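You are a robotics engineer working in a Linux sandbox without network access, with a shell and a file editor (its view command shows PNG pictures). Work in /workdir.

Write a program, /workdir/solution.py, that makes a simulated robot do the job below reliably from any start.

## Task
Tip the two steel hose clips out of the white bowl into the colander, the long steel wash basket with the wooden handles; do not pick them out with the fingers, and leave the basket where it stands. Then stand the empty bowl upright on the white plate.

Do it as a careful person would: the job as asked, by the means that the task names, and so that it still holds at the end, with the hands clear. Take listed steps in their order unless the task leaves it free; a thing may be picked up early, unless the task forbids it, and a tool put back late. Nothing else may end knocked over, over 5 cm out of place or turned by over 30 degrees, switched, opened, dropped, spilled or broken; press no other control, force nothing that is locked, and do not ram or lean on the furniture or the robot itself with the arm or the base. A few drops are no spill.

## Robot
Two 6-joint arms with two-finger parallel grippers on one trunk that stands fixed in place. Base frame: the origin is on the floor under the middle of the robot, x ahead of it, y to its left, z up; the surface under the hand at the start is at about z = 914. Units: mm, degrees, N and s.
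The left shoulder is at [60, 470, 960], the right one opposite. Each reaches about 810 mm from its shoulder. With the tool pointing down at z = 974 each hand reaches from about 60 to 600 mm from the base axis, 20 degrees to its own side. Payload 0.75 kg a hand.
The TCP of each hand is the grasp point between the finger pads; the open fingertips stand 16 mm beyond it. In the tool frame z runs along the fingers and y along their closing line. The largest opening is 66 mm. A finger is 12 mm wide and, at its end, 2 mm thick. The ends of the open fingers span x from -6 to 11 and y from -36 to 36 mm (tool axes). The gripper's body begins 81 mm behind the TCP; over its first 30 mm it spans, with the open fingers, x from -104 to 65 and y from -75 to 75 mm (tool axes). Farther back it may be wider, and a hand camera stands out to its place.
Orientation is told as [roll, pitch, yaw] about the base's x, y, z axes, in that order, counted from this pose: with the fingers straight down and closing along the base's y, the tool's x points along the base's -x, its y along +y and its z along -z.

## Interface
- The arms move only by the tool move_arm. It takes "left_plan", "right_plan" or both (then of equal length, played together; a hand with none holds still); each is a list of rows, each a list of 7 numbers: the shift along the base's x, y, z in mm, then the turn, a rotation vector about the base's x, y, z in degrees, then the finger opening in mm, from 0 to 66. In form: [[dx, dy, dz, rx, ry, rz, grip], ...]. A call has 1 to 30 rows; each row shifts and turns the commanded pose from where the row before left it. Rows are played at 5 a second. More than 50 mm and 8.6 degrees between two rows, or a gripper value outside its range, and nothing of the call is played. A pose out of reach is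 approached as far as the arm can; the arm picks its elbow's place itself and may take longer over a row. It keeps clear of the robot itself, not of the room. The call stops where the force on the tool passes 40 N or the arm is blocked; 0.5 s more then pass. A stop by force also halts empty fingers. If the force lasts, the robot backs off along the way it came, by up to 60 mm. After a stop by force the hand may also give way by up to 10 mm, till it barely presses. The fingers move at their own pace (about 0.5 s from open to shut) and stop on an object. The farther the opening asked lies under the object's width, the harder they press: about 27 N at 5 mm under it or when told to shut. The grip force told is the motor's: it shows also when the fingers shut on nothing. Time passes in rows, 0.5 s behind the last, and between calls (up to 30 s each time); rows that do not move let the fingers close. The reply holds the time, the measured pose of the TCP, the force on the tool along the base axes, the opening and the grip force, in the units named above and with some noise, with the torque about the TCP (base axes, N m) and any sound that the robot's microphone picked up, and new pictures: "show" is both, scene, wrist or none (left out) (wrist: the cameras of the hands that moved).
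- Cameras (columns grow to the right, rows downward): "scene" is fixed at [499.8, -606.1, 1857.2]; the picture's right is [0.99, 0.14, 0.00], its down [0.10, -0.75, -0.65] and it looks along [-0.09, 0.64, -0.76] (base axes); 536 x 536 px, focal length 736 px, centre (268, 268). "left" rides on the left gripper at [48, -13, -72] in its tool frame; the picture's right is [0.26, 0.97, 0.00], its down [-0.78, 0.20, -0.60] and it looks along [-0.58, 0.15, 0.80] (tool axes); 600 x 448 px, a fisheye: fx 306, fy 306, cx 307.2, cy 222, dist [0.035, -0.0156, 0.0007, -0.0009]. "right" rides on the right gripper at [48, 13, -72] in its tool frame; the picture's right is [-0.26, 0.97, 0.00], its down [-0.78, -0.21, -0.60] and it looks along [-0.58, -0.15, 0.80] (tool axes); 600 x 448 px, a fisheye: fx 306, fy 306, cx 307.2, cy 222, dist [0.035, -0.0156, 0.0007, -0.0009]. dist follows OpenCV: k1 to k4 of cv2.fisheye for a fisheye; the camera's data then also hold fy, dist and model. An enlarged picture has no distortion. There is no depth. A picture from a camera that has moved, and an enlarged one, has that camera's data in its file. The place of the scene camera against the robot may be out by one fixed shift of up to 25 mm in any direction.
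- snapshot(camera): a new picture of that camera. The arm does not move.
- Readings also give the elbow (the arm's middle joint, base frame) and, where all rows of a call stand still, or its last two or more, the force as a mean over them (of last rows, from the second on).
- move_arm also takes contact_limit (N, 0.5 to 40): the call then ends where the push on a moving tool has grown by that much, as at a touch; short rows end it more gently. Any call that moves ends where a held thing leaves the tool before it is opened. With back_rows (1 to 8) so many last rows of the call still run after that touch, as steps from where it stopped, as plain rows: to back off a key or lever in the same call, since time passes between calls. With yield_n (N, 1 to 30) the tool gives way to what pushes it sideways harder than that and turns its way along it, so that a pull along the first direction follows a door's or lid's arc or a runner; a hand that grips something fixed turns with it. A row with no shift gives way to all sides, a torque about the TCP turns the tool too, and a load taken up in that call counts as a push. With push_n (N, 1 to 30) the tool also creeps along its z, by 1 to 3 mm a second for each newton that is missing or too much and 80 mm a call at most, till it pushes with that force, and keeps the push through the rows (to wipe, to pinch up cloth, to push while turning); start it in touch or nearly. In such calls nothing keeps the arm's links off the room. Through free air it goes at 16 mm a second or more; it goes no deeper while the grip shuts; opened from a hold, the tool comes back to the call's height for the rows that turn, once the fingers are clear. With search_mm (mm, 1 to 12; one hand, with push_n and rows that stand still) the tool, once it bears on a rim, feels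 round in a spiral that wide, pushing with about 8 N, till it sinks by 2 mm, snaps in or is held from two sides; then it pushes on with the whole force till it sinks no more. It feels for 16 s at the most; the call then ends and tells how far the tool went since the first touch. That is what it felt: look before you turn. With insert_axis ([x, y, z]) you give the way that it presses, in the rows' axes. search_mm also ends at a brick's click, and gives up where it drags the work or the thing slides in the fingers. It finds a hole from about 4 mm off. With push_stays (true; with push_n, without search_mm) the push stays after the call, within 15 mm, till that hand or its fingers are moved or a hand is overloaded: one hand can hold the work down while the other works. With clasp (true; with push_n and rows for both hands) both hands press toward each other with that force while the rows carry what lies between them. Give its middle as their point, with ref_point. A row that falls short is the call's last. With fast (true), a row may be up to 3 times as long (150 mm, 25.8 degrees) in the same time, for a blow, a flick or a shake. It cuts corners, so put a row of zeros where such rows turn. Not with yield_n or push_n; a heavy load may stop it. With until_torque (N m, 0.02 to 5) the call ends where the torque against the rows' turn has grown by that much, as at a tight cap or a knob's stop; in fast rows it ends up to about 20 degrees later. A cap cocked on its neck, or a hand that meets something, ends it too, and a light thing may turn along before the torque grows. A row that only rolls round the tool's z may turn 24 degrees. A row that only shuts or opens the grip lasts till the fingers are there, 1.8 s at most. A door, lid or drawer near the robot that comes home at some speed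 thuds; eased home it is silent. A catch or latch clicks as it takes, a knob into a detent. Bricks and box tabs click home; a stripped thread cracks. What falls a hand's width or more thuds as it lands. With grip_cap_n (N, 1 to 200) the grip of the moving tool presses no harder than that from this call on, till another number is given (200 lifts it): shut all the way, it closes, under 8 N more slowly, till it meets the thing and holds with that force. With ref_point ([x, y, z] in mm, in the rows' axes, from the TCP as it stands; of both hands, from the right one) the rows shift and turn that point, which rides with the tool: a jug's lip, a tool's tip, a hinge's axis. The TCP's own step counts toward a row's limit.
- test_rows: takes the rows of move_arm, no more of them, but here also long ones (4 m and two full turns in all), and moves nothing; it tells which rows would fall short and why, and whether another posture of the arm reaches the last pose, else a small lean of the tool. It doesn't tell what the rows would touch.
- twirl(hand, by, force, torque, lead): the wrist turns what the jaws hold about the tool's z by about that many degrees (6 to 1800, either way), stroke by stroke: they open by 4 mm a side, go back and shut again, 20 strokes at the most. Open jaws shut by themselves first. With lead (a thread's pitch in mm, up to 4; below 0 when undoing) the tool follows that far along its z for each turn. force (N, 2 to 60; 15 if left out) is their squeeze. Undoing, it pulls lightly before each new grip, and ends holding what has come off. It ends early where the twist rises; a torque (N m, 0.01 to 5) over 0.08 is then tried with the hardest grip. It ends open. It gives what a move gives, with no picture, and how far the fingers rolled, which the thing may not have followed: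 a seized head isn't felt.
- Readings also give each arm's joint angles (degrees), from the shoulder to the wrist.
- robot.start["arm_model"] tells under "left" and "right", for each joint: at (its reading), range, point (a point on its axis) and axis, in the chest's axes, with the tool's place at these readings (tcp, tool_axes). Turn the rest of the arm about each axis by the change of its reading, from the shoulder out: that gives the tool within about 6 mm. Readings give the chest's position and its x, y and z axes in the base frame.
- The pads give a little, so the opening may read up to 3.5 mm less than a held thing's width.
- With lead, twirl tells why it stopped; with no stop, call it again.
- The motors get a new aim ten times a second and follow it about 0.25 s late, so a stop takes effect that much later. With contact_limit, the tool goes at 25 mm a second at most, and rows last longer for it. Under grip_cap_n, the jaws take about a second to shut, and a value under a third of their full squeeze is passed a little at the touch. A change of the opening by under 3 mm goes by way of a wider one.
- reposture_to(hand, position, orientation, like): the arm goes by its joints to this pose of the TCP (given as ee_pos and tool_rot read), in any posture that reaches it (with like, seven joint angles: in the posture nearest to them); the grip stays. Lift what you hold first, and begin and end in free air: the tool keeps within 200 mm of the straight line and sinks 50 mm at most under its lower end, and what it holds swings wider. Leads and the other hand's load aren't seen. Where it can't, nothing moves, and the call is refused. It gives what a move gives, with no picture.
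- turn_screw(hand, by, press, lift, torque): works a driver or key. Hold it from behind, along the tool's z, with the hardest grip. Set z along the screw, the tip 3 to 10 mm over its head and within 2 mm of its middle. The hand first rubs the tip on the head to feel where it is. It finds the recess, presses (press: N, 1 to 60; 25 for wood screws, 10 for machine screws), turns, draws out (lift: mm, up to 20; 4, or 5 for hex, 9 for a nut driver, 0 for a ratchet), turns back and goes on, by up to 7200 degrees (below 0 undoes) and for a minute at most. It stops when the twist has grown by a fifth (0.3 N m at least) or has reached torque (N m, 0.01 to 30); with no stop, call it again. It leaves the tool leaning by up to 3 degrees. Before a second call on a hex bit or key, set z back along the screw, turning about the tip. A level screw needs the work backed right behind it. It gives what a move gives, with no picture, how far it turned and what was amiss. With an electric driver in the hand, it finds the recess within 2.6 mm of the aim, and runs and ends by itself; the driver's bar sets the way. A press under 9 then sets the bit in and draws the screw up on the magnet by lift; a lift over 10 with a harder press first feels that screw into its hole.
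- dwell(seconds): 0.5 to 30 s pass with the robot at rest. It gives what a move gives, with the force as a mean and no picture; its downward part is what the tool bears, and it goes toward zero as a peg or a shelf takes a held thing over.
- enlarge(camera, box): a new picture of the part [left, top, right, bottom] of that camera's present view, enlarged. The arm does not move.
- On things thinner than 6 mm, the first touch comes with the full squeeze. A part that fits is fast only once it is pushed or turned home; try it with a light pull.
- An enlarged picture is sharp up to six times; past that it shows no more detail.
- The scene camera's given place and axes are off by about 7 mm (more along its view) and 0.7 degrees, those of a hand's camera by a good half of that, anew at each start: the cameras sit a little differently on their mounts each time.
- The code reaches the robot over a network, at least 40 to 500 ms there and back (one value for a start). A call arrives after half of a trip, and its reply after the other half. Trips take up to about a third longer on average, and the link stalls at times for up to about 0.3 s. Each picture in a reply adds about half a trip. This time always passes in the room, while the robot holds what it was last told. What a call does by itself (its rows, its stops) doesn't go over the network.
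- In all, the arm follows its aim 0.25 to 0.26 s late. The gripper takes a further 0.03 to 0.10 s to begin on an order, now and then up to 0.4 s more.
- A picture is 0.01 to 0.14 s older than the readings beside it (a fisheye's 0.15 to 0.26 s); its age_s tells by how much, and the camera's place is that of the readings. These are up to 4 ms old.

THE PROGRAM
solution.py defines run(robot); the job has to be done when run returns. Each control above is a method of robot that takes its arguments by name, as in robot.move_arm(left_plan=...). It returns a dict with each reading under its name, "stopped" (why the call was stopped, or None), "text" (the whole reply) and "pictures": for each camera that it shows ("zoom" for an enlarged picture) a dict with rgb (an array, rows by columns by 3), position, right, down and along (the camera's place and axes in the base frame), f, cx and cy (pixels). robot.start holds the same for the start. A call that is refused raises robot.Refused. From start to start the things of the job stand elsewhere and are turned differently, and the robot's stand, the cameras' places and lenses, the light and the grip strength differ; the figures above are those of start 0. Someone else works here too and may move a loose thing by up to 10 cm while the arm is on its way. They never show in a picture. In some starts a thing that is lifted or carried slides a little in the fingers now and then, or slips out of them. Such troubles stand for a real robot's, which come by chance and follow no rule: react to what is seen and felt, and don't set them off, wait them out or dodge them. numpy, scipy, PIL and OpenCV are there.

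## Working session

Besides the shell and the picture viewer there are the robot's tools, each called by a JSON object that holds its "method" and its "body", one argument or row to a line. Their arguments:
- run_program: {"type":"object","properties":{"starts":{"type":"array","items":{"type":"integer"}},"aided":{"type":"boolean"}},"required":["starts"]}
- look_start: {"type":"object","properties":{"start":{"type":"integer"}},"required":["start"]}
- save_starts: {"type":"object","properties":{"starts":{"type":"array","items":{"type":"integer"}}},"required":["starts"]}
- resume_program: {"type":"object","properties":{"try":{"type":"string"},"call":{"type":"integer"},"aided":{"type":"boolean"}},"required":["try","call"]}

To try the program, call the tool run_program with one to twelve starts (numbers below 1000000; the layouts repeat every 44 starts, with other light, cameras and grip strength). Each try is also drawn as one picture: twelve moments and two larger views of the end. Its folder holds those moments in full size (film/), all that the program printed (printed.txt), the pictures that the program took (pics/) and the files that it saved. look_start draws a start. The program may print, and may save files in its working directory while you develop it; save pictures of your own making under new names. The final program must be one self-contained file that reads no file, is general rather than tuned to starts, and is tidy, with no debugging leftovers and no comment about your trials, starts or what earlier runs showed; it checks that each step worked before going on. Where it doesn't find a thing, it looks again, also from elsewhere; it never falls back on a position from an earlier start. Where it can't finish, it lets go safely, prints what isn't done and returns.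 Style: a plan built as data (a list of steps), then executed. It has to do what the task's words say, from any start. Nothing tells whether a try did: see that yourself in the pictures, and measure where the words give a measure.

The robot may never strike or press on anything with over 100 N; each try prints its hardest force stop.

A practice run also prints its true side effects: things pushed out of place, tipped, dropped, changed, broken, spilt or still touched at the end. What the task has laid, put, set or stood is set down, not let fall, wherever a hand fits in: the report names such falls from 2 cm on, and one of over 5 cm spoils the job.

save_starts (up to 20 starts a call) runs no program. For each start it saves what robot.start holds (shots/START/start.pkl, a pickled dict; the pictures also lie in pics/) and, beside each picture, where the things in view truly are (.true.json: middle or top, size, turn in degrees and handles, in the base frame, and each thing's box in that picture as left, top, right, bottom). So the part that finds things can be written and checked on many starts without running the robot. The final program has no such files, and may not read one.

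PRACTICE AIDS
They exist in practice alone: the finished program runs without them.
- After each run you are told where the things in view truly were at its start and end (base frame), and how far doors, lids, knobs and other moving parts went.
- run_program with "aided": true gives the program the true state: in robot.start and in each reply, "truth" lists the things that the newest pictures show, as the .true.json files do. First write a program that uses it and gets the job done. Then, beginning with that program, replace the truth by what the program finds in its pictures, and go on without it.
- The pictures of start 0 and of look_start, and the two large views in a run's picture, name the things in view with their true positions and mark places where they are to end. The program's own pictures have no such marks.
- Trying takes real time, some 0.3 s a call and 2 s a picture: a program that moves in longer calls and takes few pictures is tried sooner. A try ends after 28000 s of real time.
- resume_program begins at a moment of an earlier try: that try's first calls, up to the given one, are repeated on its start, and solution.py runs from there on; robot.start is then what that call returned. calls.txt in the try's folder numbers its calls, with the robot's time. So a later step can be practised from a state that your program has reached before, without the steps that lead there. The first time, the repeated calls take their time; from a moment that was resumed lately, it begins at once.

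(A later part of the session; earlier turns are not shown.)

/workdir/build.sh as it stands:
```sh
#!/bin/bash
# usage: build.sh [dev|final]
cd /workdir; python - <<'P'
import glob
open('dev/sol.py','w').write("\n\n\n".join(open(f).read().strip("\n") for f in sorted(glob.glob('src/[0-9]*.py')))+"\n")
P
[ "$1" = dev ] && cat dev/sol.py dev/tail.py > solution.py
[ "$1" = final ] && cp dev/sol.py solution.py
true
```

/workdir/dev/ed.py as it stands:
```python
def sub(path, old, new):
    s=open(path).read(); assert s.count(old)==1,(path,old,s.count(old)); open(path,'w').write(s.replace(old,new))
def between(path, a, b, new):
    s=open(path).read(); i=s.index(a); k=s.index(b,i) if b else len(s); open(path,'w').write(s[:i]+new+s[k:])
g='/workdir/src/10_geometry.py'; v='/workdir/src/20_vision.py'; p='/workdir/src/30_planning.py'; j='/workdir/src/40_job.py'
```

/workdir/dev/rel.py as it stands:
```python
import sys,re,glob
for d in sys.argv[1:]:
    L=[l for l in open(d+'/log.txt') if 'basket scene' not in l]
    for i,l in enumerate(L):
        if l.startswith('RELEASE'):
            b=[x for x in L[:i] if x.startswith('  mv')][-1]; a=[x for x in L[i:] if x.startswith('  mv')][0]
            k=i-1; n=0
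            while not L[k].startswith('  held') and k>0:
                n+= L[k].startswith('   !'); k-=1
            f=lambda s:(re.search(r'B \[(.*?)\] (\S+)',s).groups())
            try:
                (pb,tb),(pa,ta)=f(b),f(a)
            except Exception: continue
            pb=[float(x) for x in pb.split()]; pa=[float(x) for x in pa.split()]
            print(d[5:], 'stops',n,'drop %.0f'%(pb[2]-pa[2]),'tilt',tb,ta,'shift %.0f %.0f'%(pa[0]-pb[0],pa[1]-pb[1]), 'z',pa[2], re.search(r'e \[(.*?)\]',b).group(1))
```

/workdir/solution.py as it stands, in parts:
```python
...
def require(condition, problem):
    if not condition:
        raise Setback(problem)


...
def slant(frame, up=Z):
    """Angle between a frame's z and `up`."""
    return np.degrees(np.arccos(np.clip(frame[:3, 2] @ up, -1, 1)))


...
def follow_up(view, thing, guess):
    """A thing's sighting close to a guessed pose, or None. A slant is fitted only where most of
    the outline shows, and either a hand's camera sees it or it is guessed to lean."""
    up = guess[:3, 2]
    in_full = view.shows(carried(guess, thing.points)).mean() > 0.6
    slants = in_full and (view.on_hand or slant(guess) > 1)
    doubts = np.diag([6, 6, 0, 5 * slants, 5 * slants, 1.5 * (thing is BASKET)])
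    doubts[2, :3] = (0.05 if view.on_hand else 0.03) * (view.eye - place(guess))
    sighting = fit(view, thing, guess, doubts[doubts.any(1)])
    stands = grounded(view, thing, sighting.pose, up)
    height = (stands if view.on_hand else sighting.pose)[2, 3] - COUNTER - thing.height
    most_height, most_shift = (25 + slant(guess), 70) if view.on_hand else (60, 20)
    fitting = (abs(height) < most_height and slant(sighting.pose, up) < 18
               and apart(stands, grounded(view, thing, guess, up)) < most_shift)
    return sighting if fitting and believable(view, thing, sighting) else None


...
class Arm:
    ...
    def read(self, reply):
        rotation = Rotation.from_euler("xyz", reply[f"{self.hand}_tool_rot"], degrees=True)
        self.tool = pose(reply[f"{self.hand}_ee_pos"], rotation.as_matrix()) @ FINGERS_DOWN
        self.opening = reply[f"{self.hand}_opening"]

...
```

{"method": "run_program", "body": {
  "starts": [220,222,225,226,232,233,234,279,238,309,319,369],
  "aided": true
}}

```text
start 220: the program ran to its end; ended at 103 s after 50 calls; force stops 0; side effects: none; picture: runs/019_start220/film.png
truly, at the start (base frame, mm): cereal bowl middle [520.0, 100.0, 948.0], turned -90.0 degrees; colander middle [478.0, -89.0, 963.0], turned 178.0 degrees; hose clip middle [518.0, 87.0, 930.0], turned -89.0 degrees; hose clip middle [522.0, 113.0, 930.0], turned -89.0 degrees; plate top [414.0, 357.0, 920.0], turned 166.0 degrees; side plate middle [414.0, 357.0, 924.0], turned 166.0 degrees; wood screw middle [645.0, -550.0, 968.0], slid to 0.0 (shut 0.0, open 24.0); sponge middle [635.0, 410.0, 930.0]; timber cleat middle [645.0, -550.0, 933.0], turned -90.0 degrees
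truly, at the end (base frame, mm): cereal bowl middle [413.0, 361.0, 954.0], turned -109.0 degrees; colander middle [478.0, -89.0, 963.0], turned 178.0 degrees; hose clip middle [391.0, -78.0, 923.0], turned -51.0 degrees; hose clip middle [371.0, -60.0, 923.0], turned -51.0 degrees; plate top [414.0, 357.0, 920.0], turned 166.0 degrees; side plate middle [414.0, 357.0, 924.0], turned 166.0 degrees; wood screw middle [645.0, -550.0, 968.0], slid to 0.0 (shut 0.0, open 24.0); sponge middle [635.0, 410.0, 930.0]; timber cleat middle [645.0, -550.0, 933.0], turned -90.0 degrees
truly, parts that move: wood screw slides from 0 (shut) to 24 (open) mm: 0 at the start, 0 to 0 on the way, 0 at the end; cloth drawer slides from 0 (shut) to 380 (open) mm: 0 at the start, 0 to 0 on the way, 0 at the end; tool drawer slides from 0 (shut) to 380 (open) mm: 0 at the start, 0 to 0 on the way, 0 at the end
Done.

start 222: the program ran to its end; ended at 100 s after 50 calls; force stops 0; side effects: none; picture: runs/019_start222/film.png
truly, at the start (base frame, mm): cereal bowl middle [520.0, 100.0, 948.0], turned -90.0 degrees; colander middle [520.0, -80.0, 963.0], turned 0.0 degrees; hose clip middle [518.0, 87.0, 930.0], turned -89.0 degrees; hose clip middle [522.0, 113.0, 930.0], turned -89.0 degrees; plate top [383.0, 347.0, 920.0], turned -4.0 degrees; side plate middle [383.0, 347.0, 924.0], turned -4.0 degrees; wood screw middle [645.0, -550.0, 968.0], slid to 0.0 (shut 0.0, open 24.0); sponge middle [635.0, 410.0, 930.0]; timber cleat middle [645.0, -550.0, 933.0], turned -90.0 degrees
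truly, at the end (base frame, mm): cereal bowl middle [377.0, 342.0, 954.0], turned -114.0 degrees; colander middle [520.0, -80.0, 963.0], turned 0.0 degrees; hose clip middle [450.0, -47.0, 923.0], turned -45.0 degrees; hose clip middle [428.0, -32.0, 923.0], turned -45.0 degrees; plate top [383.0, 347.0, 920.0], turned -4.0 degrees; side plate middle [383.0, 347.0, 924.0], turned -4.0 degrees; wood screw middle [645.0, -550.0, 968.0], slid to 0.0 (shut 0.0, open 24.0); sponge middle [635.0, 410.0, 930.0]; timber cleat middle [645.0, -550.0, 933.0], turned -90.0 degrees
truly, parts that move: wood screw slides from 0 (shut) to 24 (open) mm: 0 at the start, 0 to 0 on the way, 0 at the end; cloth drawer slides from 0 (shut) to 380 (open) mm: 0 at the start, 0 to 0 on the way, 0 at the end; tool drawer slides from 0 (shut) to 380 (open) mm: 0 at the start, 0 to 0 on the way, 0 at the end; dishwasher start button slides from 0 (shut) to 3 (open) mm: -0 at the start, -0 to -0 on the way, -0 at the end
Done.

start 225: the program ran to its end; ended at 112 s after 55 calls; force stops 0; side effects: none; picture: runs/019_start225/film.png
truly, at the start (base frame, mm): cereal bowl middle [520.0, 200.0, 948.0], turned -90.0 degrees; colander middle [528.0, -57.0, 963.0], turned 179.0 degrees; hose clip middle [518.0, 187.0, 930.0], turned -89.0 degrees; hose clip middle [522.0, 213.0, 930.0], turned -89.0 degrees; plate top [415.0, 417.0, 920.0], turned 174.0 degrees; side plate middle [415.0, 417.0, 924.0], turned 174.0 degrees; wood screw middle [645.0, -450.0, 968.0], slid to 0.0 (shut 0.0, open 24.0); sponge middle [635.0, 510.0, 930.0]; timber cleat middle [645.0, -450.0, 933.0], turned -90.0 degrees; cross screwdriver middle [595.0, -700.0, 929.0], turned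 -86.0 degrees
truly, at the end (base frame, mm): cereal bowl middle [411.0, 420.0, 954.0], turned -109.0 degrees; colander middle [528.0, -57.0, 963.0], turned 179.0 degrees; hose clip middle [487.0, -47.0, 923.0], turned -53.0 degrees; hose clip middle [468.0, -29.0, 923.0], turned -53.0 degrees; plate top [415.0, 417.0, 920.0], turned 174.0 degrees; side plate middle [415.0, 417.0, 924.0], turned 174.0 degrees; wood screw middle [645.0, -450.0, 968.0], slid to 0.0 (shut 0.0, open 24.0); sponge middle [635.0, 510.0, 930.0]; timber cleat middle [645.0, -450.0, 933.0], turned -90.0 degrees; cross screwdriver middle [595.0, -700.0, 929.0], turned -86.0 degrees
truly, parts that move: wood screw slides from 0 (shut) to 24 (open) mm: 0 at the start, 0 to 0 on the way, 0 at the end; cloth drawer slides from 0 (shut) to 380 (open) mm: 0 at the start, 0 to 0 on the way, 0 at the end; tool drawer slides from 0 (shut) to 380 (open) mm: 0 at the start, 0 to 0 on the way, 0 at the end; dishwasher start button slides from 0 (shut) to 3 (open) mm: -0 at the start, -0 to -0 on the way, -0 at the end
Done.

start 226: the program ran to its end; ended at 97 s after 50 calls; force stops 0; side effects: none; picture: runs/019_start226/film.png
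truly, at the start (base frame, mm): cereal bowl middle [470.0, 100.0, 948.0], turned -90.0 degrees; colander middle [470.0, -80.0, 963.0], turned 0.0 degrees; hose clip middle [468.0, 87.0, 930.0], turned -89.0 degrees; hose clip middle [472.0, 113.0, 930.0], turned -89.0 degrees; plate top [363.0, 353.0, 920.0], turned 164.0 degrees; side plate middle [363.0, 353.0, 924.0], turned 164.0 degrees; wood screw middle [595.0, -550.0, 968.0], slid to 0.0 (shut 0.0, open 24.0); sponge middle [585.0, 410.0, 930.0]; timber cleat middle [595.0, -550.0, 933.0], turned -90.0 degrees; spoon middle [605.0, -365.0, 923.0], turned -2.0 degrees; microfibre cloth middle [610.0, 663.0, 917.0], its own corners [[498.0, 775.0, 917.0], [497.0, 552.0, 917.0], [721.0, 550.0, 918.0], [723.0, 775.0, 918.0]], 100% lying open
truly, at the end (base frame, mm): cereal bowl middle [361.0, 351.0, 954.0], turned -113.0 degrees; colander middle [470.0, -80.0, 963.0], turned 0.0 degrees; hose clip middle [449.0, -90.0, 923.0], turned 35.0 degrees; hose clip middle [430.0, -109.0, 923.0], turned 35.0 degrees; plate top [363.0, 353.0, 920.0], turned 164.0 degrees; side plate middle [363.0, 353.0, 924.0], turned 164.0 degrees; wood screw middle [595.0, -550.0, 968.0], slid to 0.0 (shut 0.0, open 24.0); sponge middle [585.0, 410.0, 930.0]; timber cleat middle [595.0, -550.0, 933.0], turned -90.0 degrees; spoon middle [605.0, -365.0, 923.0], turned -2.0 degrees; microfibre cloth middle [610.0, 663.0, 917.0], its own corners [[498.0, 775.0, 917.0], [497.0, 552.0, 917.0], [721.0, 550.0, 918.0], [723.0, 775.0, 918.0]], 100% lying open
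truly, parts that move: wood screw slides from 0 (shut) to 24 (open) mm: 0 at the start, 0 to 0 on the way, 0 at the end; cloth drawer slides from 0 (shut) to 380 (open) mm: 0 at the start, 0 to 0 on the way, 0 at the end; tool drawer slides from 0 (shut) to 380 (open) mm: 0 at the start, 0 to 0 on the way, 0 at the end
Done.

start 232: the program ran to its end; ended at 90 s after 50 calls; force stops 0; side effects: none; picture: runs/019_start232/film.png
truly, at the start (base frame, mm): cereal bowl middle [470.0, 100.0, 948.0], turned -90.0 degrees; colander middle [470.0, -80.0, 963.0], turned 0.0 degrees; hose clip middle [468.0, 87.0, 930.0], turned -89.0 degrees; hose clip middle [472.0, 113.0, 930.0], turned -89.0 degrees; plate top [377.0, 336.0, 920.0], turned 100.0 degrees; side plate middle [377.0, 336.0, 924.0], turned 100.0 degrees; wood screw middle [595.0, -550.0, 968.0], slid to 0.0 (shut 0.0, open 24.0); sponge middle [585.0, 410.0, 930.0]; timber cleat middle [595.0, -550.0, 933.0], turned -90.0 degrees; spoon middle [605.0, -365.0, 923.0], turned -2.0 degrees; microfibre cloth middle [610.0, 663.0, 917.0], its own corners [[498.0, 775.0, 917.0], [497.0, 552.0, 917.0], [721.0, 550.0, 918.0], [723.0, 775.0, 918.0]], 100% lying open
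truly, at the end (base frame, mm): cereal bowl middle [382.0, 335.0, 954.0], turned -107.0 degrees; colander middle [470.0, -80.0, 963.0], turned 0.0 degrees; hose clip middle [435.0, -90.0, 923.0], turned -5.0 degrees; hose clip middle [408.0, -92.0, 923.0], turned -5.0 degrees; plate top [377.0, 336.0, 920.0], turned 100.0 degrees; side plate middle [377.0, 336.0, 924.0], turned 100.0 degrees; wood screw middle [595.0, -550.0, 968.0], slid to 0.0 (shut 0.0, open 24.0); sponge middle [585.0, 410.0, 930.0]; timber cleat middle [595.0, -550.0, 933.0], turned -90.0 degrees; spoon middle [605.0, -365.0, 923.0], turned -2.0 degrees; microfibre cloth middle [610.0, 663.0, 917.0], its own corners [[498.0, 775.0, 917.0], [497.0, 552.0, 917.0], [721.0, 550.0, 918.0], [723.0, 775.0, 918.0]], 100% lying open
truly, parts that move: wood screw slides from 0 (shut) to 24 (open) mm: 0 at the start, 0 to 0 on the way, 0 at the end; cloth drawer slides from 0 (shut) to 380 (open) mm: 0 at the start, 0 to 0 on the way, 0 at the end; tool drawer slides from 0 (shut) to 380 (open) mm: 0 at the start, 0 to 0 on the way, 0 at the end
Done.

start 233: the program ran to its end; ended at 98 s after 51 calls; force stops 0; side effects: none; picture: runs/019_start233/film.png
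truly, at the start (base frame, mm): cereal bowl middle [470.0, 150.0, 948.0], turned -90.0 degrees; colander middle [421.0, -106.0, 963.0], turned 177.0 degrees; hose clip middle [468.0, 137.0, 930.0], turned -89.0 degrees; hose clip middle [472.0, 163.0, 930.0], turned -89.0 degrees; plate top [394.0, 395.0, 920.0], turned 57.0 degrees; side plate middle [394.0, 395.0, 924.0], turned 57.0 degrees; wood screw middle [595.0, -500.0, 968.0], slid to 0.0 (shut 0.0, open 24.0); sponge middle [585.0, 460.0, 930.0]; timber cleat middle [595.0, -500.0, 933.0], turned -90.0 degrees; cross screwdriver middle [545.0, -750.0, 929.0], turned -86.0 degrees; spoon middle [605.0, -315.0, 923.0], turned -2.0 degrees
truly, at the end (base frame, mm): cereal bowl middle [390.0, 389.0, 954.0], turned -103.0 degrees; colander middle [421.0, -106.0, 963.0], turned 177.0 degrees; hose clip middle [368.0, -47.0, 944.0], turned 67.0 degrees; hose clip middle [358.0, -72.0, 944.0], turned 67.0 degrees; plate top [394.0, 395.0, 920.0], turned 57.0 degrees; side plate middle [394.0, 395.0, 924.0], turned 57.0 degrees; wood screw middle [595.0, -500.0, 968.0], slid to 0.0 (shut 0.0, open 24.0); sponge middle [585.0, 460.0, 930.0]; timber cleat middle [595.0, -500.0, 933.0], turned -90.0 degrees; cross screwdriver middle [545.0, -750.0, 929.0], turned -86.0 degrees; spoon middle [605.0, -315.0, 923.0], turned -2.0 degrees
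truly, parts that move: wood screw slides from 0 (shut) to 24 (open) mm: 0 at the start, 0 to 0 on the way, 0 at the end; cloth drawer slides from 0 (shut) to 380 (open) mm: 0 at the start, 0 to 0 on the way, 0 at the end; tool drawer slides from 0 (shut) to 380 (open) mm: 0 at the start, 0 to 0 on the way, 0 at the end
Done.

start 234: the program ran to its end; ended at 91 s after 50 calls; force stops 0; side effects: none; picture: runs/019_start234/film.png
truly, at the start (base frame, mm): cereal bowl middle [470.0, 100.0, 948.0], turned -90.0 degrees; colander middle [432.0, -156.0, 963.0], turned -10.0 degrees; hose clip middle [468.0, 87.0, 930.0], turned -89.0 degrees; hose clip middle [472.0, 113.0, 930.0], turned -89.0 degrees; plate top [407.0, 342.0, 920.0], turned -80.0 degrees; side plate middle [407.0, 342.0, 924.0], turned -80.0 degrees; wood screw middle [595.0, -550.0, 968.0], slid to 0.0 (shut 0.0, open 24.0); sponge middle [585.0, 410.0, 930.0]; timber cleat middle [595.0, -550.0, 933.0], turned -90.0 degrees; spoon middle [605.0, -365.0, 923.0], turned -2.0 degrees; microfibre cloth middle [610.0, 663.0, 917.0], its own corners [[498.0, 775.0, 917.0], [497.0, 552.0, 917.0], [721.0, 550.0, 918.0], [723.0, 775.0, 918.0]], 100% lying open
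truly, at the end (base frame, mm): cereal bowl middle [409.0, 343.0, 954.0], turned -91.0 degrees; colander middle [432.0, -156.0, 963.0], turned -10.0 degrees; hose clip middle [405.0, -127.0, 923.0], turned -5.0 degrees; hose clip middle [378.0, -128.0, 923.0], turned -5.0 degrees; plate top [407.0, 342.0, 920.0], turned -80.0 degrees; side plate middle [407.0, 342.0, 924.0], turned -80.0 degrees; wood screw middle [595.0, -550.0, 968.0], slid to 0.0 (shut 0.0, open 24.0); sponge middle [585.0, 410.0, 930.0]; timber cleat middle [595.0, -550.0, 933.0], turned -90.0 degrees; spoon middle [605.0, -365.0, 923.0], turned -2.0 degrees; microfibre cloth middle [610.0, 663.0, 917.0], its own corners [[498.0, 775.0, 917.0], [497.0, 552.0, 917.0], [721.0, 550.0, 918.0], [723.0, 775.0, 918.0]], 100% lying open
truly, parts that move: wood screw slides from 0 (shut) to 24 (open) mm: 0 at the start, 0 to 0 on the way, 0 at the end; cloth drawer slides from 0 (shut) to 380 (open) mm: 0 at the start, 0 to 0 on the way, 0 at the end; tool drawer slides from 0 (shut) to 380 (open) mm: 0 at the start, 0 to 0 on the way, 0 at the end
Done.

start 279: the program ran to its end; ended at 101 s after 51 calls; force stops 0; side effects: none; picture: runs/019_start279/film.png
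truly, at the start (base frame, mm): cereal bowl middle [520.0, 150.0, 948.0], turned -90.0 degrees; colander middle [495.0, -113.0, 963.0], turned -7.0 degrees; hose clip middle [518.0, 137.0, 930.0], turned -89.0 degrees; hose clip middle [522.0, 163.0, 930.0], turned -89.0 degrees; plate top [443.0, 411.0, 920.0], turned 74.0 degrees; side plate middle [443.0, 411.0, 924.0], turned 74.0 degrees; wood screw middle [645.0, -500.0, 968.0], slid to 0.0 (shut 0.0, open 24.0); sponge middle [635.0, 460.0, 930.0]; timber cleat middle [645.0, -500.0, 933.0], turned -90.0 degrees
truly, at the end (base frame, mm): cereal bowl middle [442.0, 413.0, 954.0], turned -93.0 degrees; colander middle [495.0, -113.0, 963.0], turned -7.0 degrees; hose clip middle [437.0, -61.0, 923.0], turned -56.0 degrees; hose clip middle [419.0, -42.0, 923.0], turned -56.0 degrees; plate top [443.0, 411.0, 920.0], turned 74.0 degrees; side plate middle [443.0, 411.0, 924.0], turned 74.0 degrees; wood screw middle [645.0, -500.0, 968.0], slid to 0.0 (shut 0.0, open 24.0); sponge middle [635.0, 460.0, 930.0]; timber cleat middle [645.0, -500.0, 933.0], turned -90.0 degrees
truly, parts that move: wood screw slides from 0 (shut) to 24 (open) mm: 0 at the start, 0 to 0 on the way, 0 at the end; cloth drawer slides from 0 (shut) to 380 (open) mm: 0 at the start, 0 to 0 on the way, 0 at the end; tool drawer slides from 0 (shut) to 380 (open) mm: 0 at the start, 0 to 0 on the way, 0 at the end; dishwasher start button slides from 0 (shut) to 3 (open) mm: -0 at the start, -0 to -0 on the way, -0 at the end
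Done.

start 238: the program ran to its end; ended at 103 s after 50 calls; force stops 0; side effects: none; picture: runs/019_start238/film.png
truly, at the start (base frame, mm): cereal bowl middle [470.0, 100.0, 948.0], turned -90.0 degrees; colander middle [470.0, -80.0, 963.0], turned 0.0 degrees; hose clip middle [468.0, 87.0, 930.0], turned -89.0 degrees; hose clip middle [472.0, 113.0, 930.0], turned -89.0 degrees; plate top [411.0, 339.0, 920.0], turned 85.0 degrees; side plate middle [411.0, 339.0, 924.0], turned 85.0 degrees; wood screw middle [595.0, -550.0, 968.0], slid to 0.0 (shut 0.0, open 24.0); sponge middle [585.0, 410.0, 930.0]; timber cleat middle [595.0, -550.0, 933.0], turned -90.0 degrees; spoon middle [605.0, -365.0, 923.0], turned -2.0 degrees; microfibre cloth middle [610.0, 663.0, 917.0], its own corners [[498.0, 775.0, 917.0], [497.0, 552.0, 917.0], [721.0, 550.0, 918.0], [723.0, 775.0, 918.0]], 100% lying open
truly, at the end (base frame, mm): cereal bowl middle [411.0, 340.0, 954.0], turned -104.0 degrees; colander middle [470.0, -80.0, 963.0], turned 0.0 degrees; hose clip middle [395.0, -74.0, 923.0], turned 14.0 degrees; hose clip middle [371.0, -84.0, 923.0], turned 14.0 degrees; plate top [411.0, 339.0, 920.0], turned 85.0 degrees; side plate middle [411.0, 339.0, 924.0], turned 85.0 degrees; wood screw middle [595.0, -550.0, 968.0], slid to 0.0 (shut 0.0, open 24.0); sponge middle [585.0, 410.0, 930.0]; timber cleat middle [595.0, -550.0, 933.0], turned -90.0 degrees; spoon middle [605.0, -365.0, 923.0], turned -2.0 degrees; microfibre cloth middle [610.0, 663.0, 917.0], its own corners [[498.0, 775.0, 917.0], [497.0, 552.0, 917.0], [721.0, 550.0, 918.0], [723.0, 775.0, 918.0]], 100% lying open
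truly, parts that move: wood screw slides from 0 (shut) to 24 (open) mm: 0 at the start, 0 to 0 on the way, 0 at the end; cloth drawer slides from 0 (shut) to 380 (open) mm: 0 at the start, 0 to 0 on the way, 0 at the end; tool drawer slides from 0 (shut) to 380 (open) mm: 0 at the start, 0 to 0 on the way, 0 at the end
Done.

start 309: the program ran to its end; ended at 156 s after 77 calls; force stops 0; side effects: none; picture: runs/019_start309/film.png
truly, at the start (base frame, mm): cereal bowl middle [620.0, 0.0, 948.0], turned -90.0 degrees; colander middle [594.0, -239.0, 963.0], turned -163.0 degrees; hose clip middle [618.0, -13.0, 930.0], turned -89.0 degrees; hose clip middle [622.0, 13.0, 930.0], turned -89.0 degrees; plate top [531.0, 274.0, 920.0], turned -101.0 degrees; side plate middle [531.0, 274.0, 924.0], turned -101.0 degrees
truly, at the end (base frame, mm): cereal bowl middle [524.0, 277.0, 954.0], turned -21.0 degrees; colander middle [594.0, -239.0, 963.0], turned -163.0 degrees; hose clip middle [542.0, -284.0, 923.0], turned -121.0 degrees; hose clip middle [552.0, -259.0, 923.0], turned -121.0 degrees; plate top [531.0, 274.0, 920.0], turned -101.0 degrees; side plate middle [531.0, 274.0, 924.0], turned -101.0 degrees
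truly, parts that move: cloth drawer slides from 0 (shut) to 380 (open) mm: 0 at the start, 0 to 0 on the way, 0 at the end; tool drawer slides from 0 (shut) to 380 (open) mm: 0 at the start, 0 to 0 on the way, 0 at the end; dishwasher start button slides from 0 (shut) to 3 (open) mm: -0 at the start, -0 to -0 on the way, -0 at the end
Done.

start 319: the program ran to its end; ended at 128 s after 75 calls; force stops 0; side effects: none; picture: runs/019_start319/film.png
truly, at the start (base frame, mm): cereal bowl middle [520.0, 0.0, 948.0], turned -90.0 degrees; colander middle [490.0, -288.0, 963.0], turned 4.0 degrees; hose clip middle [518.0, -13.0, 930.0], turned -89.0 degrees; hose clip middle [522.0, 13.0, 930.0], turned -89.0 degrees; plate top [390.0, 241.0, 920.0], turned -6.0 degrees; side plate middle [390.0, 241.0, 924.0], turned -6.0 degrees; wood screw middle [645.0, -650.0, 968.0], slid to 0.0 (shut 0.0, open 24.0); sponge middle [635.0, 310.0, 930.0]; microfibre cloth middle [660.0, 563.0, 917.0], its own corners [[548.0, 675.0, 917.0], [547.0, 452.0, 917.0], [771.0, 450.0, 918.0], [773.0, 675.0, 918.0]], 100% lying open; timber cleat middle [645.0, -650.0, 933.0], turned -90.0 degrees
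truly, at the end (base frame, mm): cereal bowl middle [393.0, 229.0, 954.0], turned -85.0 degrees; colander middle [490.0, -288.0, 963.0], turned 4.0 degrees; hose clip middle [491.0, -321.0, 923.0], turned -132.0 degrees; hose clip middle [506.0, -299.0, 923.0], turned -132.0 degrees; plate top [390.0, 241.0, 920.0], turned -6.0 degrees; side plate middle [390.0, 241.0, 924.0], turned -6.0 degrees; sponge middle [635.0, 310.0, 930.0]; wood screw middle [645.0, -650.0, 968.0], slid to 0.0 (shut 0.0, open 24.0); microfibre cloth middle [660.0, 563.0, 917.0], its own corners [[548.0, 675.0, 917.0], [547.0, 452.0, 917.0], [771.0, 450.0, 918.0], [773.0, 675.0, 918.0]], 100% lying open
truly, parts that move: wood screw slides from 0 (shut) to 24 (open) mm: 0 at the start, 0 to 0 on the way, 0 at the end; cloth drawer slides from 0 (shut) to 380 (open) mm: 0 at the start, 0 to 0 on the way, 0 at the end; tool drawer slides from 0 (shut) to 380 (open) mm: 0 at the start, 0 to 0 on the way, 0 at the end
Done.

start 369: the program ran to its end; ended at 156 s after 75 calls; force stops 0; side effects: none; picture: runs/019_start369/film.png
truly, at the start (base frame, mm): cereal bowl middle [520.0, 0.0, 948.0], turned -90.0 degrees; colander middle [520.0, -180.0, 963.0], turned 0.0 degrees; hose clip middle [518.0, -13.0, 930.0], turned -89.0 degrees; hose clip middle [522.0, 13.0, 930.0], turned -89.0 degrees; plate top [408.0, 225.0, 920.0], turned -156.0 degrees; side plate middle [408.0, 225.0, 924.0], turned -156.0 degrees; wood screw middle [645.0, -650.0, 968.0], slid to 0.0 (shut 0.0, open 24.0); sponge middle [635.0, 310.0, 930.0]; microfibre cloth middle [660.0, 563.0, 917.0], its own corners [[548.0, 675.0, 917.0], [547.0, 452.0, 917.0], [771.0, 450.0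, 918.0], [773.0, 675.0, 918.0]], 100% lying open; timber cleat middle [645.0, -650.0, 933.0], turned -90.0 degrees
truly, at the end (base frame, mm): cereal bowl middle [412.0, 223.0, 954.0], turned -90.0 degrees; colander middle [520.0, -180.0, 963.0], turned 0.0 degrees; hose clip middle [448.0, -224.0, 923.0], turned 161.0 degrees; hose clip middle [474.0, -229.0, 923.0], turned 161.0 degrees; plate top [408.0, 225.0, 920.0], turned -156.0 degrees; side plate middle [408.0, 225.0, 924.0], turned -156.0 degrees; sponge middle [635.0, 310.0, 930.0]; wood screw middle [645.0, -650.0, 968.0], slid to 0.0 (shut 0.0, open 24.0); microfibre cloth middle [660.0, 563.0, 917.0], its own corners [[548.0, 675.0, 917.0], [547.0, 452.0, 917.0], [771.0, 450.0, 918.0], [773.0, 675.0, 918.0]], 100% lying open; dishwasher start button middle [479.0, 525.0, 746.0], slid to -0.0 (shut 0.0, open 3.0)
truly, parts that move: wood screw slides from 0 (shut) to 24 (open) mm: 0 at the start, 0 to 0 on the way, 0 at the end; cloth drawer slides from 0 (shut) to 380 (open) mm: 0 at the start, 0 to 0 on the way, 0 at the end; tool drawer slides from 0 (shut) to 380 (open) mm: 0 at the start, 0 to 0 on the way, 0 at the end; dishwasher start button slides from 0 (shut) to 3 (open) mm: -0 at the start, -0 to -0 on the way, -0 at the end
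Done.
```

```bash
cd /workdir && grep "  tip 1" runs/019_*/log.txt | cut -c10-; python dev/rel.py runs/019_* | awk '$5>3'; ls runs/019_start233/film; ls runs/019_start233/pics | tail -30 | grep png
```

```text
start220/log.txt:  tip 105.0 bowl [-140.  -15.  139.] outlet [93. 37.] clips [-87.   8. -40.] [-108.   25.  -40.]
start222/log.txt:  tip 105.0 bowl [-139.  -22.  142.] outlet [87. 50.] clips [-70.  33. -40.] [-92.  48. -40.]
start225/log.txt:  tip 105.0 bowl [-131.  -35.  134.] outlet [86. 52.] clips [-41.   9. -40.] [-60.  27. -40.]
start226/log.txt:  tip 105.0 bowl [-127.  -32.  142.] outlet [91. 42.] clips [-21. -10. -40.] [-40. -29. -40.]
start232/log.txt:  tip 105.0 bowl [-120.  -24.  148.] outlet [87. 50.] clips [-35. -10. -40.] [-62. -12. -40.]
start233/log.txt:  tip 105.0 bowl [-138.  -38.  140.] outlet [88. 47.] clips [-56.  56. -19.] [-65.  31. -19.]
start234/log.txt:  tip 105.0 bowl [-118.   -6.  153.] outlet [87. 50.] clips [-32.  24. -40.] [-58.  18. -40.]
start238/log.txt:  tip 105.0 bowl [-130.  -30.  145.] outlet [91. 42.] clips [-75.   6. -40.] [-99.  -4. -40.]
start279/log.txt:  tip 105.0 bowl [-132.  -19.  140.] outlet [85. 53.] clips [-64.  45. -40.] [-84.  61. -40.]
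start309/log.txt:  tip 105.0 bowl [-70.  52. 177.] outlet [ 39. -92.] clips [-63. -28. -40.] [-46.  -7. -40.]
start319/log.txt:  tip 105.0 bowl [-24.  41. 152.] outlet [ 52. -86.] clips [ -1. -33. -40.] [ 15. -12. -40.]
start369/log.txt:  tip 105.0 bowl [-119.   61.  130.] outlet [ 64. -77.] clips [-72. -44. -40.] [-46. -49. -40.]
019_start309 stops 1 drop 6 tilt 11 0 shift 1 8 z 948.0  0.  1. 28.
019_start309 stops 3 drop 11 tilt 1 0 shift -2 0 z 954.0 -1.  1. 42.
00_0s.png
01_16s.png
02_26s.png
03_27s.png
04_40s.png
05_49s.png
06_54s.png
07_63s.png
08_78s.png
09_86s.png
10_94s.png
11_98s.png
030_scene.png
032_left.png
034_scene.png
037_left.png
040_left.png
044_left.png
045_scene.png
046_zoom.png
048_left.png
052_scene.png
053_zoom.png
058_left.png
060_scene.png
061_zoom.png
062_zoom.png
```

View /workdir/runs/019_start233/film.png

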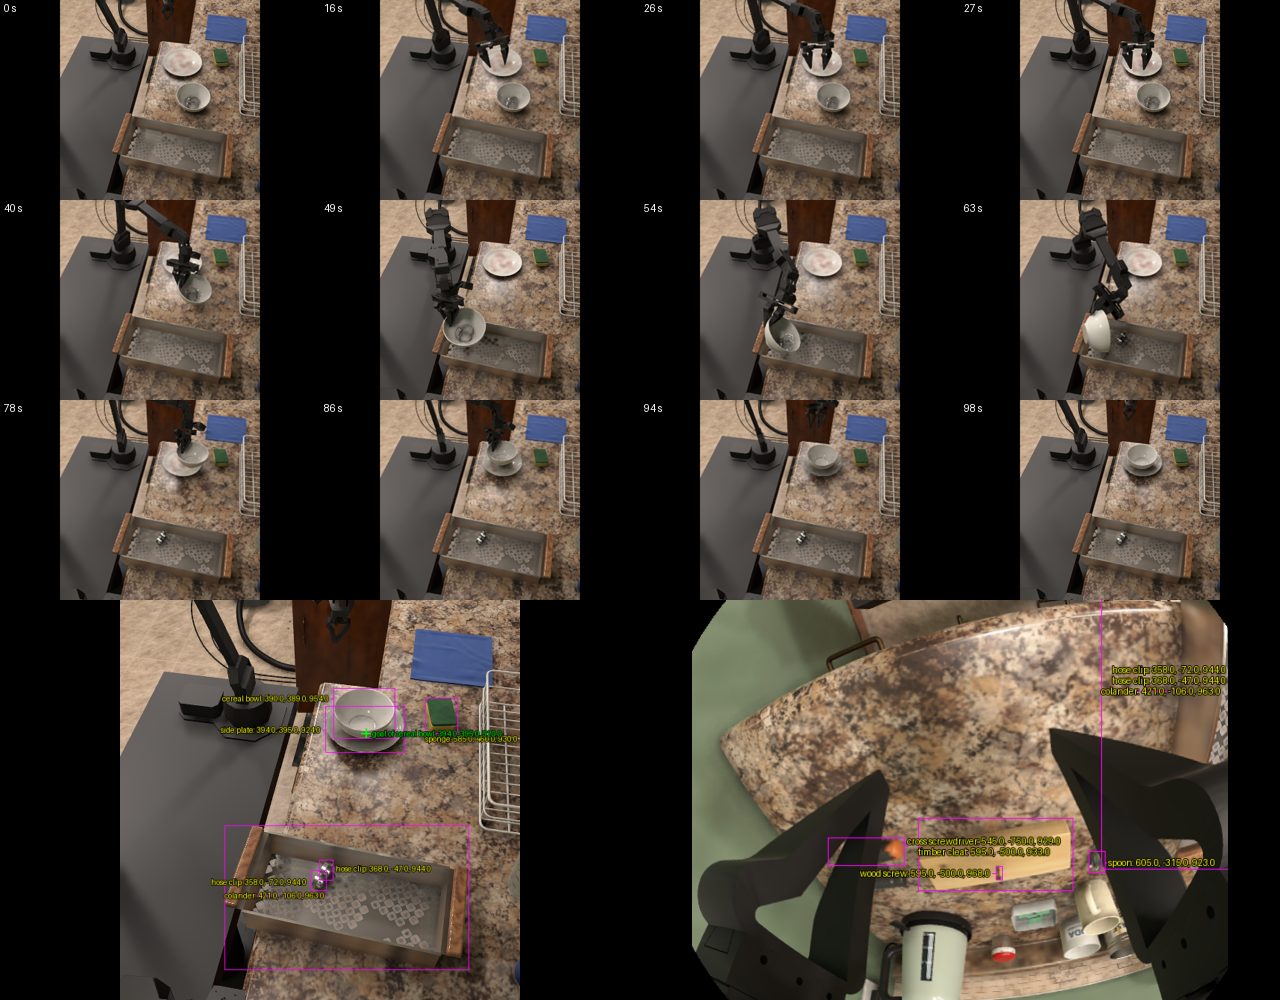

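```bash
cd /workdir && rm -rf src_bak3 && cp -r src src_bak3 && ./build.sh final && python - <<'E'
import ast,re,collections
src=open('solution.py').read(); t=ast.parse(src)
words=collections.Counter(re.findall(r'[A-Za-z_]\w*',src))
names=set()
for n in ast.walk(t):
    if isinstance(n,(ast.FunctionDef,ast.ClassDef)): names.add(n.name)
    if isinstance(n,ast.Name) and isinstance(n.ctx,ast.Store): names.add(n.id)
    if isinstance(n,ast.Attribute) and isinstance(n.ctx,ast.Store): names.add(n.attr)
    if isinstance(n,ast.alias): names.add(n.asname or n.name)
print('once:',[n for n in names if words[n]<2])
for f in ast.walk(t):
    if isinstance(f,ast.FunctionDef):
        st={n.id for n in ast.walk(f) if isinstance(n,ast.Name) and isinstance(n.ctx,ast.Store)}|{a.arg for a in f.args.args}
        ld={n.id for n in ast.walk(f) if isinstance(n,ast.Name) and isinstance(n.ctx,ast.Load)}
        if st-ld-{'_'}: print(f.name,st-ld)
print(len(src.splitlines()),max(map(len,src.splitlines())), re.findall(r'truth|open\(|pickle|debug|TODO',src))
E
sed -n '/^class Job/,$p' solution.py | sed -n '135,215p'
```

```text
once: []
1193 100 []
        friction may pass for a touch, so one that comes early is tried again more firmly."""
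        arm = self.arms[hand]
        arm.move([pose(24 * Z) @ tool], SLOW)
        arm.allow_for_lag()
        for newtons in (3, 4, 5, 6, 7, 8):
            touched = arm.play([pose(-30 * Z) @ tool], CREEP, contact_limit=newtons)
            require(arm.holds(), "the bowl slipped out of the fingers")
            if place(arm.tool)[2] < place(tool)[2] + 2.5 * newtons:
                return bool(touched)
        return False

    # The steps of a plan.

    def survey(self):
        self.eyes.survey()

    def calibrate(self):
        """Find the scene camera's error by looking at the bowl from close by, if it is upright."""
        if upright(self.eyes.places[BOWL]):
            hand, tool = vantage(self.eyes.places[BOWL])
            self.reach(hand, tool)
            self.sight_bowl(hand)
            if not self.eyes.align():
                self.park(hand)
                require(self.eyes.align(), "the scene camera does not see the bowl")
            self.calibrated = True

    def reach(self, hand, tool):
        """Bring an open hand to a pose above the things, with the other hand out of its way."""
        self.park("left" if hand == "right" else "right")
        self.arms[hand].grip = WIDE
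        self.arms[hand].travel(tool)

    def grasp(self, hand, lean):
        arm, eyes = self.arms[hand], self.eyes
        self.intended = self.held = np.linalg.inv(grip(hand, lean))
        self.reach(hand, drawn_back(hand, self.stance(hand, eyes.places[BOWL]), HOVER))
        require(np.linalg.norm(self.sight_bowl(hand)) < 45, "the bowl has moved")
        eyes.align()
        require(eyes.track(BASKET, "scene") < 45, "the basket has moved")
        self.held = self.skew @ self.intended
        tool = self.stance(hand, eyes.places[BOWL])
        arm.travel(drawn_back(hand, tool, NEAR))
        shift = self.sight_bowl(hand)
        require(np.linalg.norm(shift) < 15, "the bowl has moved")
        tool = pose(shift) @ tool
        expected = tool @ self.intended
        for opening, waypoint in ((WIDE, poised(tool)), (AJAR, tool)):
            arm.grip = opening
            arm.sink_to(waypoint)
            seen = fit(eyes.view(hand, BOWL), BOWL, expected, np.diag([7] * 3 + [5] * 3))
            require(seen.support > 0.5 and apart(seen.pose, expected) < 18,
                    "the bowl's wall is not between the fingers")
        self.taken_from, self.aloft = eyes.places[BOWL], False
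        arm.set_grip(SHUT)
        self.require_firm_hold(hand)
        self.check_hold(hand)

    def lift(self, hand):
        """Raise the bowl a little, and away from the basket if that stands close. A bowl that
        slides till it hangs by its thin rim goes straight back down."""
        arm, basket = self.arms[hand], self.eyes.places[BASKET]
        local = place(np.linalg.inv(basket) @ self.eyes.places[BOWL])
        gap = box_distance(local, BASKET_OUTSIDE) - BOWL_RADIUS
        away = np.sign(local[1]) * basket[:3, 1] * (abs(local[1]) > BASKET_OUTSIDE[1])
        start, self.aloft = arm.aim, True
        self.hold_level(hand, LOW_CARRY, np.clip(35 - gap, 0, 20) * away)
        if arm.opening < FIRM_HOLD[0]:
            self.aloft = not self.touch_down(hand, start)
        self.require_firm_hold(hand)
        self.check_hold(hand)

    def pour(self, hand):
        pour = self.start_pour(hand) or self.start_pour(hand) or self.start_pour(hand)
        require(pour, "the basket's place is not certain")
        tilt = FULL_TILT + 6 * self.pours
        reached = self.tip(hand, pour, SAFE_TILT, tilt, SLOW)
        if reached < tilt - 6:
            self.tip(hand, pour, tilt, tilt + min(tilt - reached, 15), SLOW)
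        self.pours += 1
        self.hold_level(hand)
```

```bash
cd /workdir && python - <<'E'
import glob,re,numpy as np
sh=[];bt=[];wz=[];sup={}
for f in sorted(glob.glob('runs/01[2356789]_*/log.txt')):
    L=open(f).read().split('\n'); cur=None
    for l in L:
        if re.match('[A-Z]',l): 
            if cur and len(cur)>=2: sh.append((round(np.linalg.norm(cur[1]-cur[0])),f[5:17]))
            cur=[] if l.startswith('GRASP') else None
        m=re.match(r'  see \d+ (\w+) (\w+) OK \[(.*?)\] z (\S+) sl (\S+) sup (\S+) sh (\S+)',l)
        if m:
            P=np.array(m[3].split(),float)
            sup.setdefault((m[1],m[2]),[]).append([float(m[i]) for i in (4,5,6,7)]+[P[2]])
            if cur is not None and m[2]=='wrist' and m[1]=='bowl': cur.append(P)
        m=re.match(r'  betw \d+ \[(.*?)\] sl (\S+) sup (\S+) sh (\S+)',l)
        if m: bt.append([np.linalg.norm(np.array(m[1].split(),float)[:2]),float(m[3]),float(m[4])])
print(len(sh),sorted(sh)[-12:])
np.set_printoptions(precision=2,suppress=True)
print(len(bt),np.percentile(bt,[0,2,50,98,100],axis=0).T)
for k,v in sup.items(): print(k,len(v),'\n',np.percentile(v,[0,2,50,98,100],axis=0).T)
E
```

```text
103 [(7, '016_start149'), (8, '018_start221'), (9, '015_start143'), (9, '018_start193'), (9, '018_start265'), (9, '019_start319'), (10, '013_start99/'), (10, '013_start99/'), (10, '016_start187'), (13, '018_start275'), (52, '018_start221'), (71, '018_start265')]
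72 [[0.   0.42 3.16 6.4  6.4 ]
 [0.76 0.78 0.92 0.96 0.96]
 [0.26 0.32 0.48 0.61 0.65]]
('bowl', 'scene') 350 
 [[-39.   -22.    -1.    31.    47.  ]
 [  0.     0.     0.     0.    23.  ]
 [  0.65   0.77   0.95   0.97   0.98]
 [  0.37   0.49   1.     1.     1.  ]
 [981.   981.   981.   981.   981.  ]]
('plate', 'scene') 285 
 [[-18.   -11.64   7.    28.32  42.  ]
 [  0.     0.     0.     0.     0.  ]
 [  0.68   0.74   0.93   0.97   0.98]
 [  0.31   0.4    0.68   1.     1.  ]
 [933.   933.   933.   933.   933.  ]]
('basket', 'scene') 711 
 [[ -57.    -36.      4.     32.8    51.  ]
 [   0.      0.      0.      0.      0.  ]
 [   0.32    0.33    0.55    0.73    0.79]
 [   0.57    0.63    0.92    1.      1.  ]
 [ 995.    995.    995.   1000.   1000.  ]]
('bowl', 'wrist') 390 
 [[ -24.    -19.22   -1.     10.22   15.  ]
 [   0.      0.78    3.      8.     25.  ]
 [   0.77    0.84    0.93    0.96    0.97]
 [   0.57    0.65    0.87    0.95    1.  ]
 [ 961.    970.    980.    993.22 1001.  ]]
('plate', 'wrist') 2 
 [[ -1.    -0.96   0.     0.96   1.  ]
 [  0.     0.     0.     0.     0.  ]
 [  0.88   0.88   0.9    0.92   0.92]
 [  0.41   0.41   0.41   0.42   0.42]
 [932.   932.04 933.   933.96 934.  ]]
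('basket', 'wrist') 2 
 [[ -14.    -13.6    -4.      5.6     6.  ]
 [   1.      1.02    1.5     1.98    2.  ]
 [   0.46    0.46    0.49    0.53    0.53]
 [   0.75    0.75    0.76    0.76    0.76]
 [ 974.    974.56  988.   1001.44 1002.  ]]
```

```bash
cd /workdir && python - <<'E'
import sys; sys.path.insert(0,'dev')
from ed import *
sub(j,'require(np.linalg.norm(shift) < 15,','require(np.linalg.norm(shift) < 22,')
sub(v,'(25 + slant(guess), 70)','(33 + slant(guess), 70)')
E
./build.sh final && python -c "import solution" && tail -22 solution.py
```

```text
        arm.travel(arm.home)


def run(robot):
    job, setbacks = Job(robot), Counter()
    for _ in range(ROUNDS):
        try:
            job.execute(job.free_hands() + job.take_stock())
            plan = job.remaining()
            if not plan:
                break
            job.execute(plan)
        except (Setback, robot.Refused) as setback:
            print(f"Setback: {setback}.")
            job.calibrated = False
            setbacks[str(setback)] += 1
            if setbacks[str(setback)] == MOST_REPEATS:
                break
    for way in ("put_aside", "lower"):
        with suppress(Setback, robot.Refused):
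            job.execute(job.free_hands(way))
    print(f"Not done: {'; '.join(job.undone())}." if job.undone() else "Done.")
```

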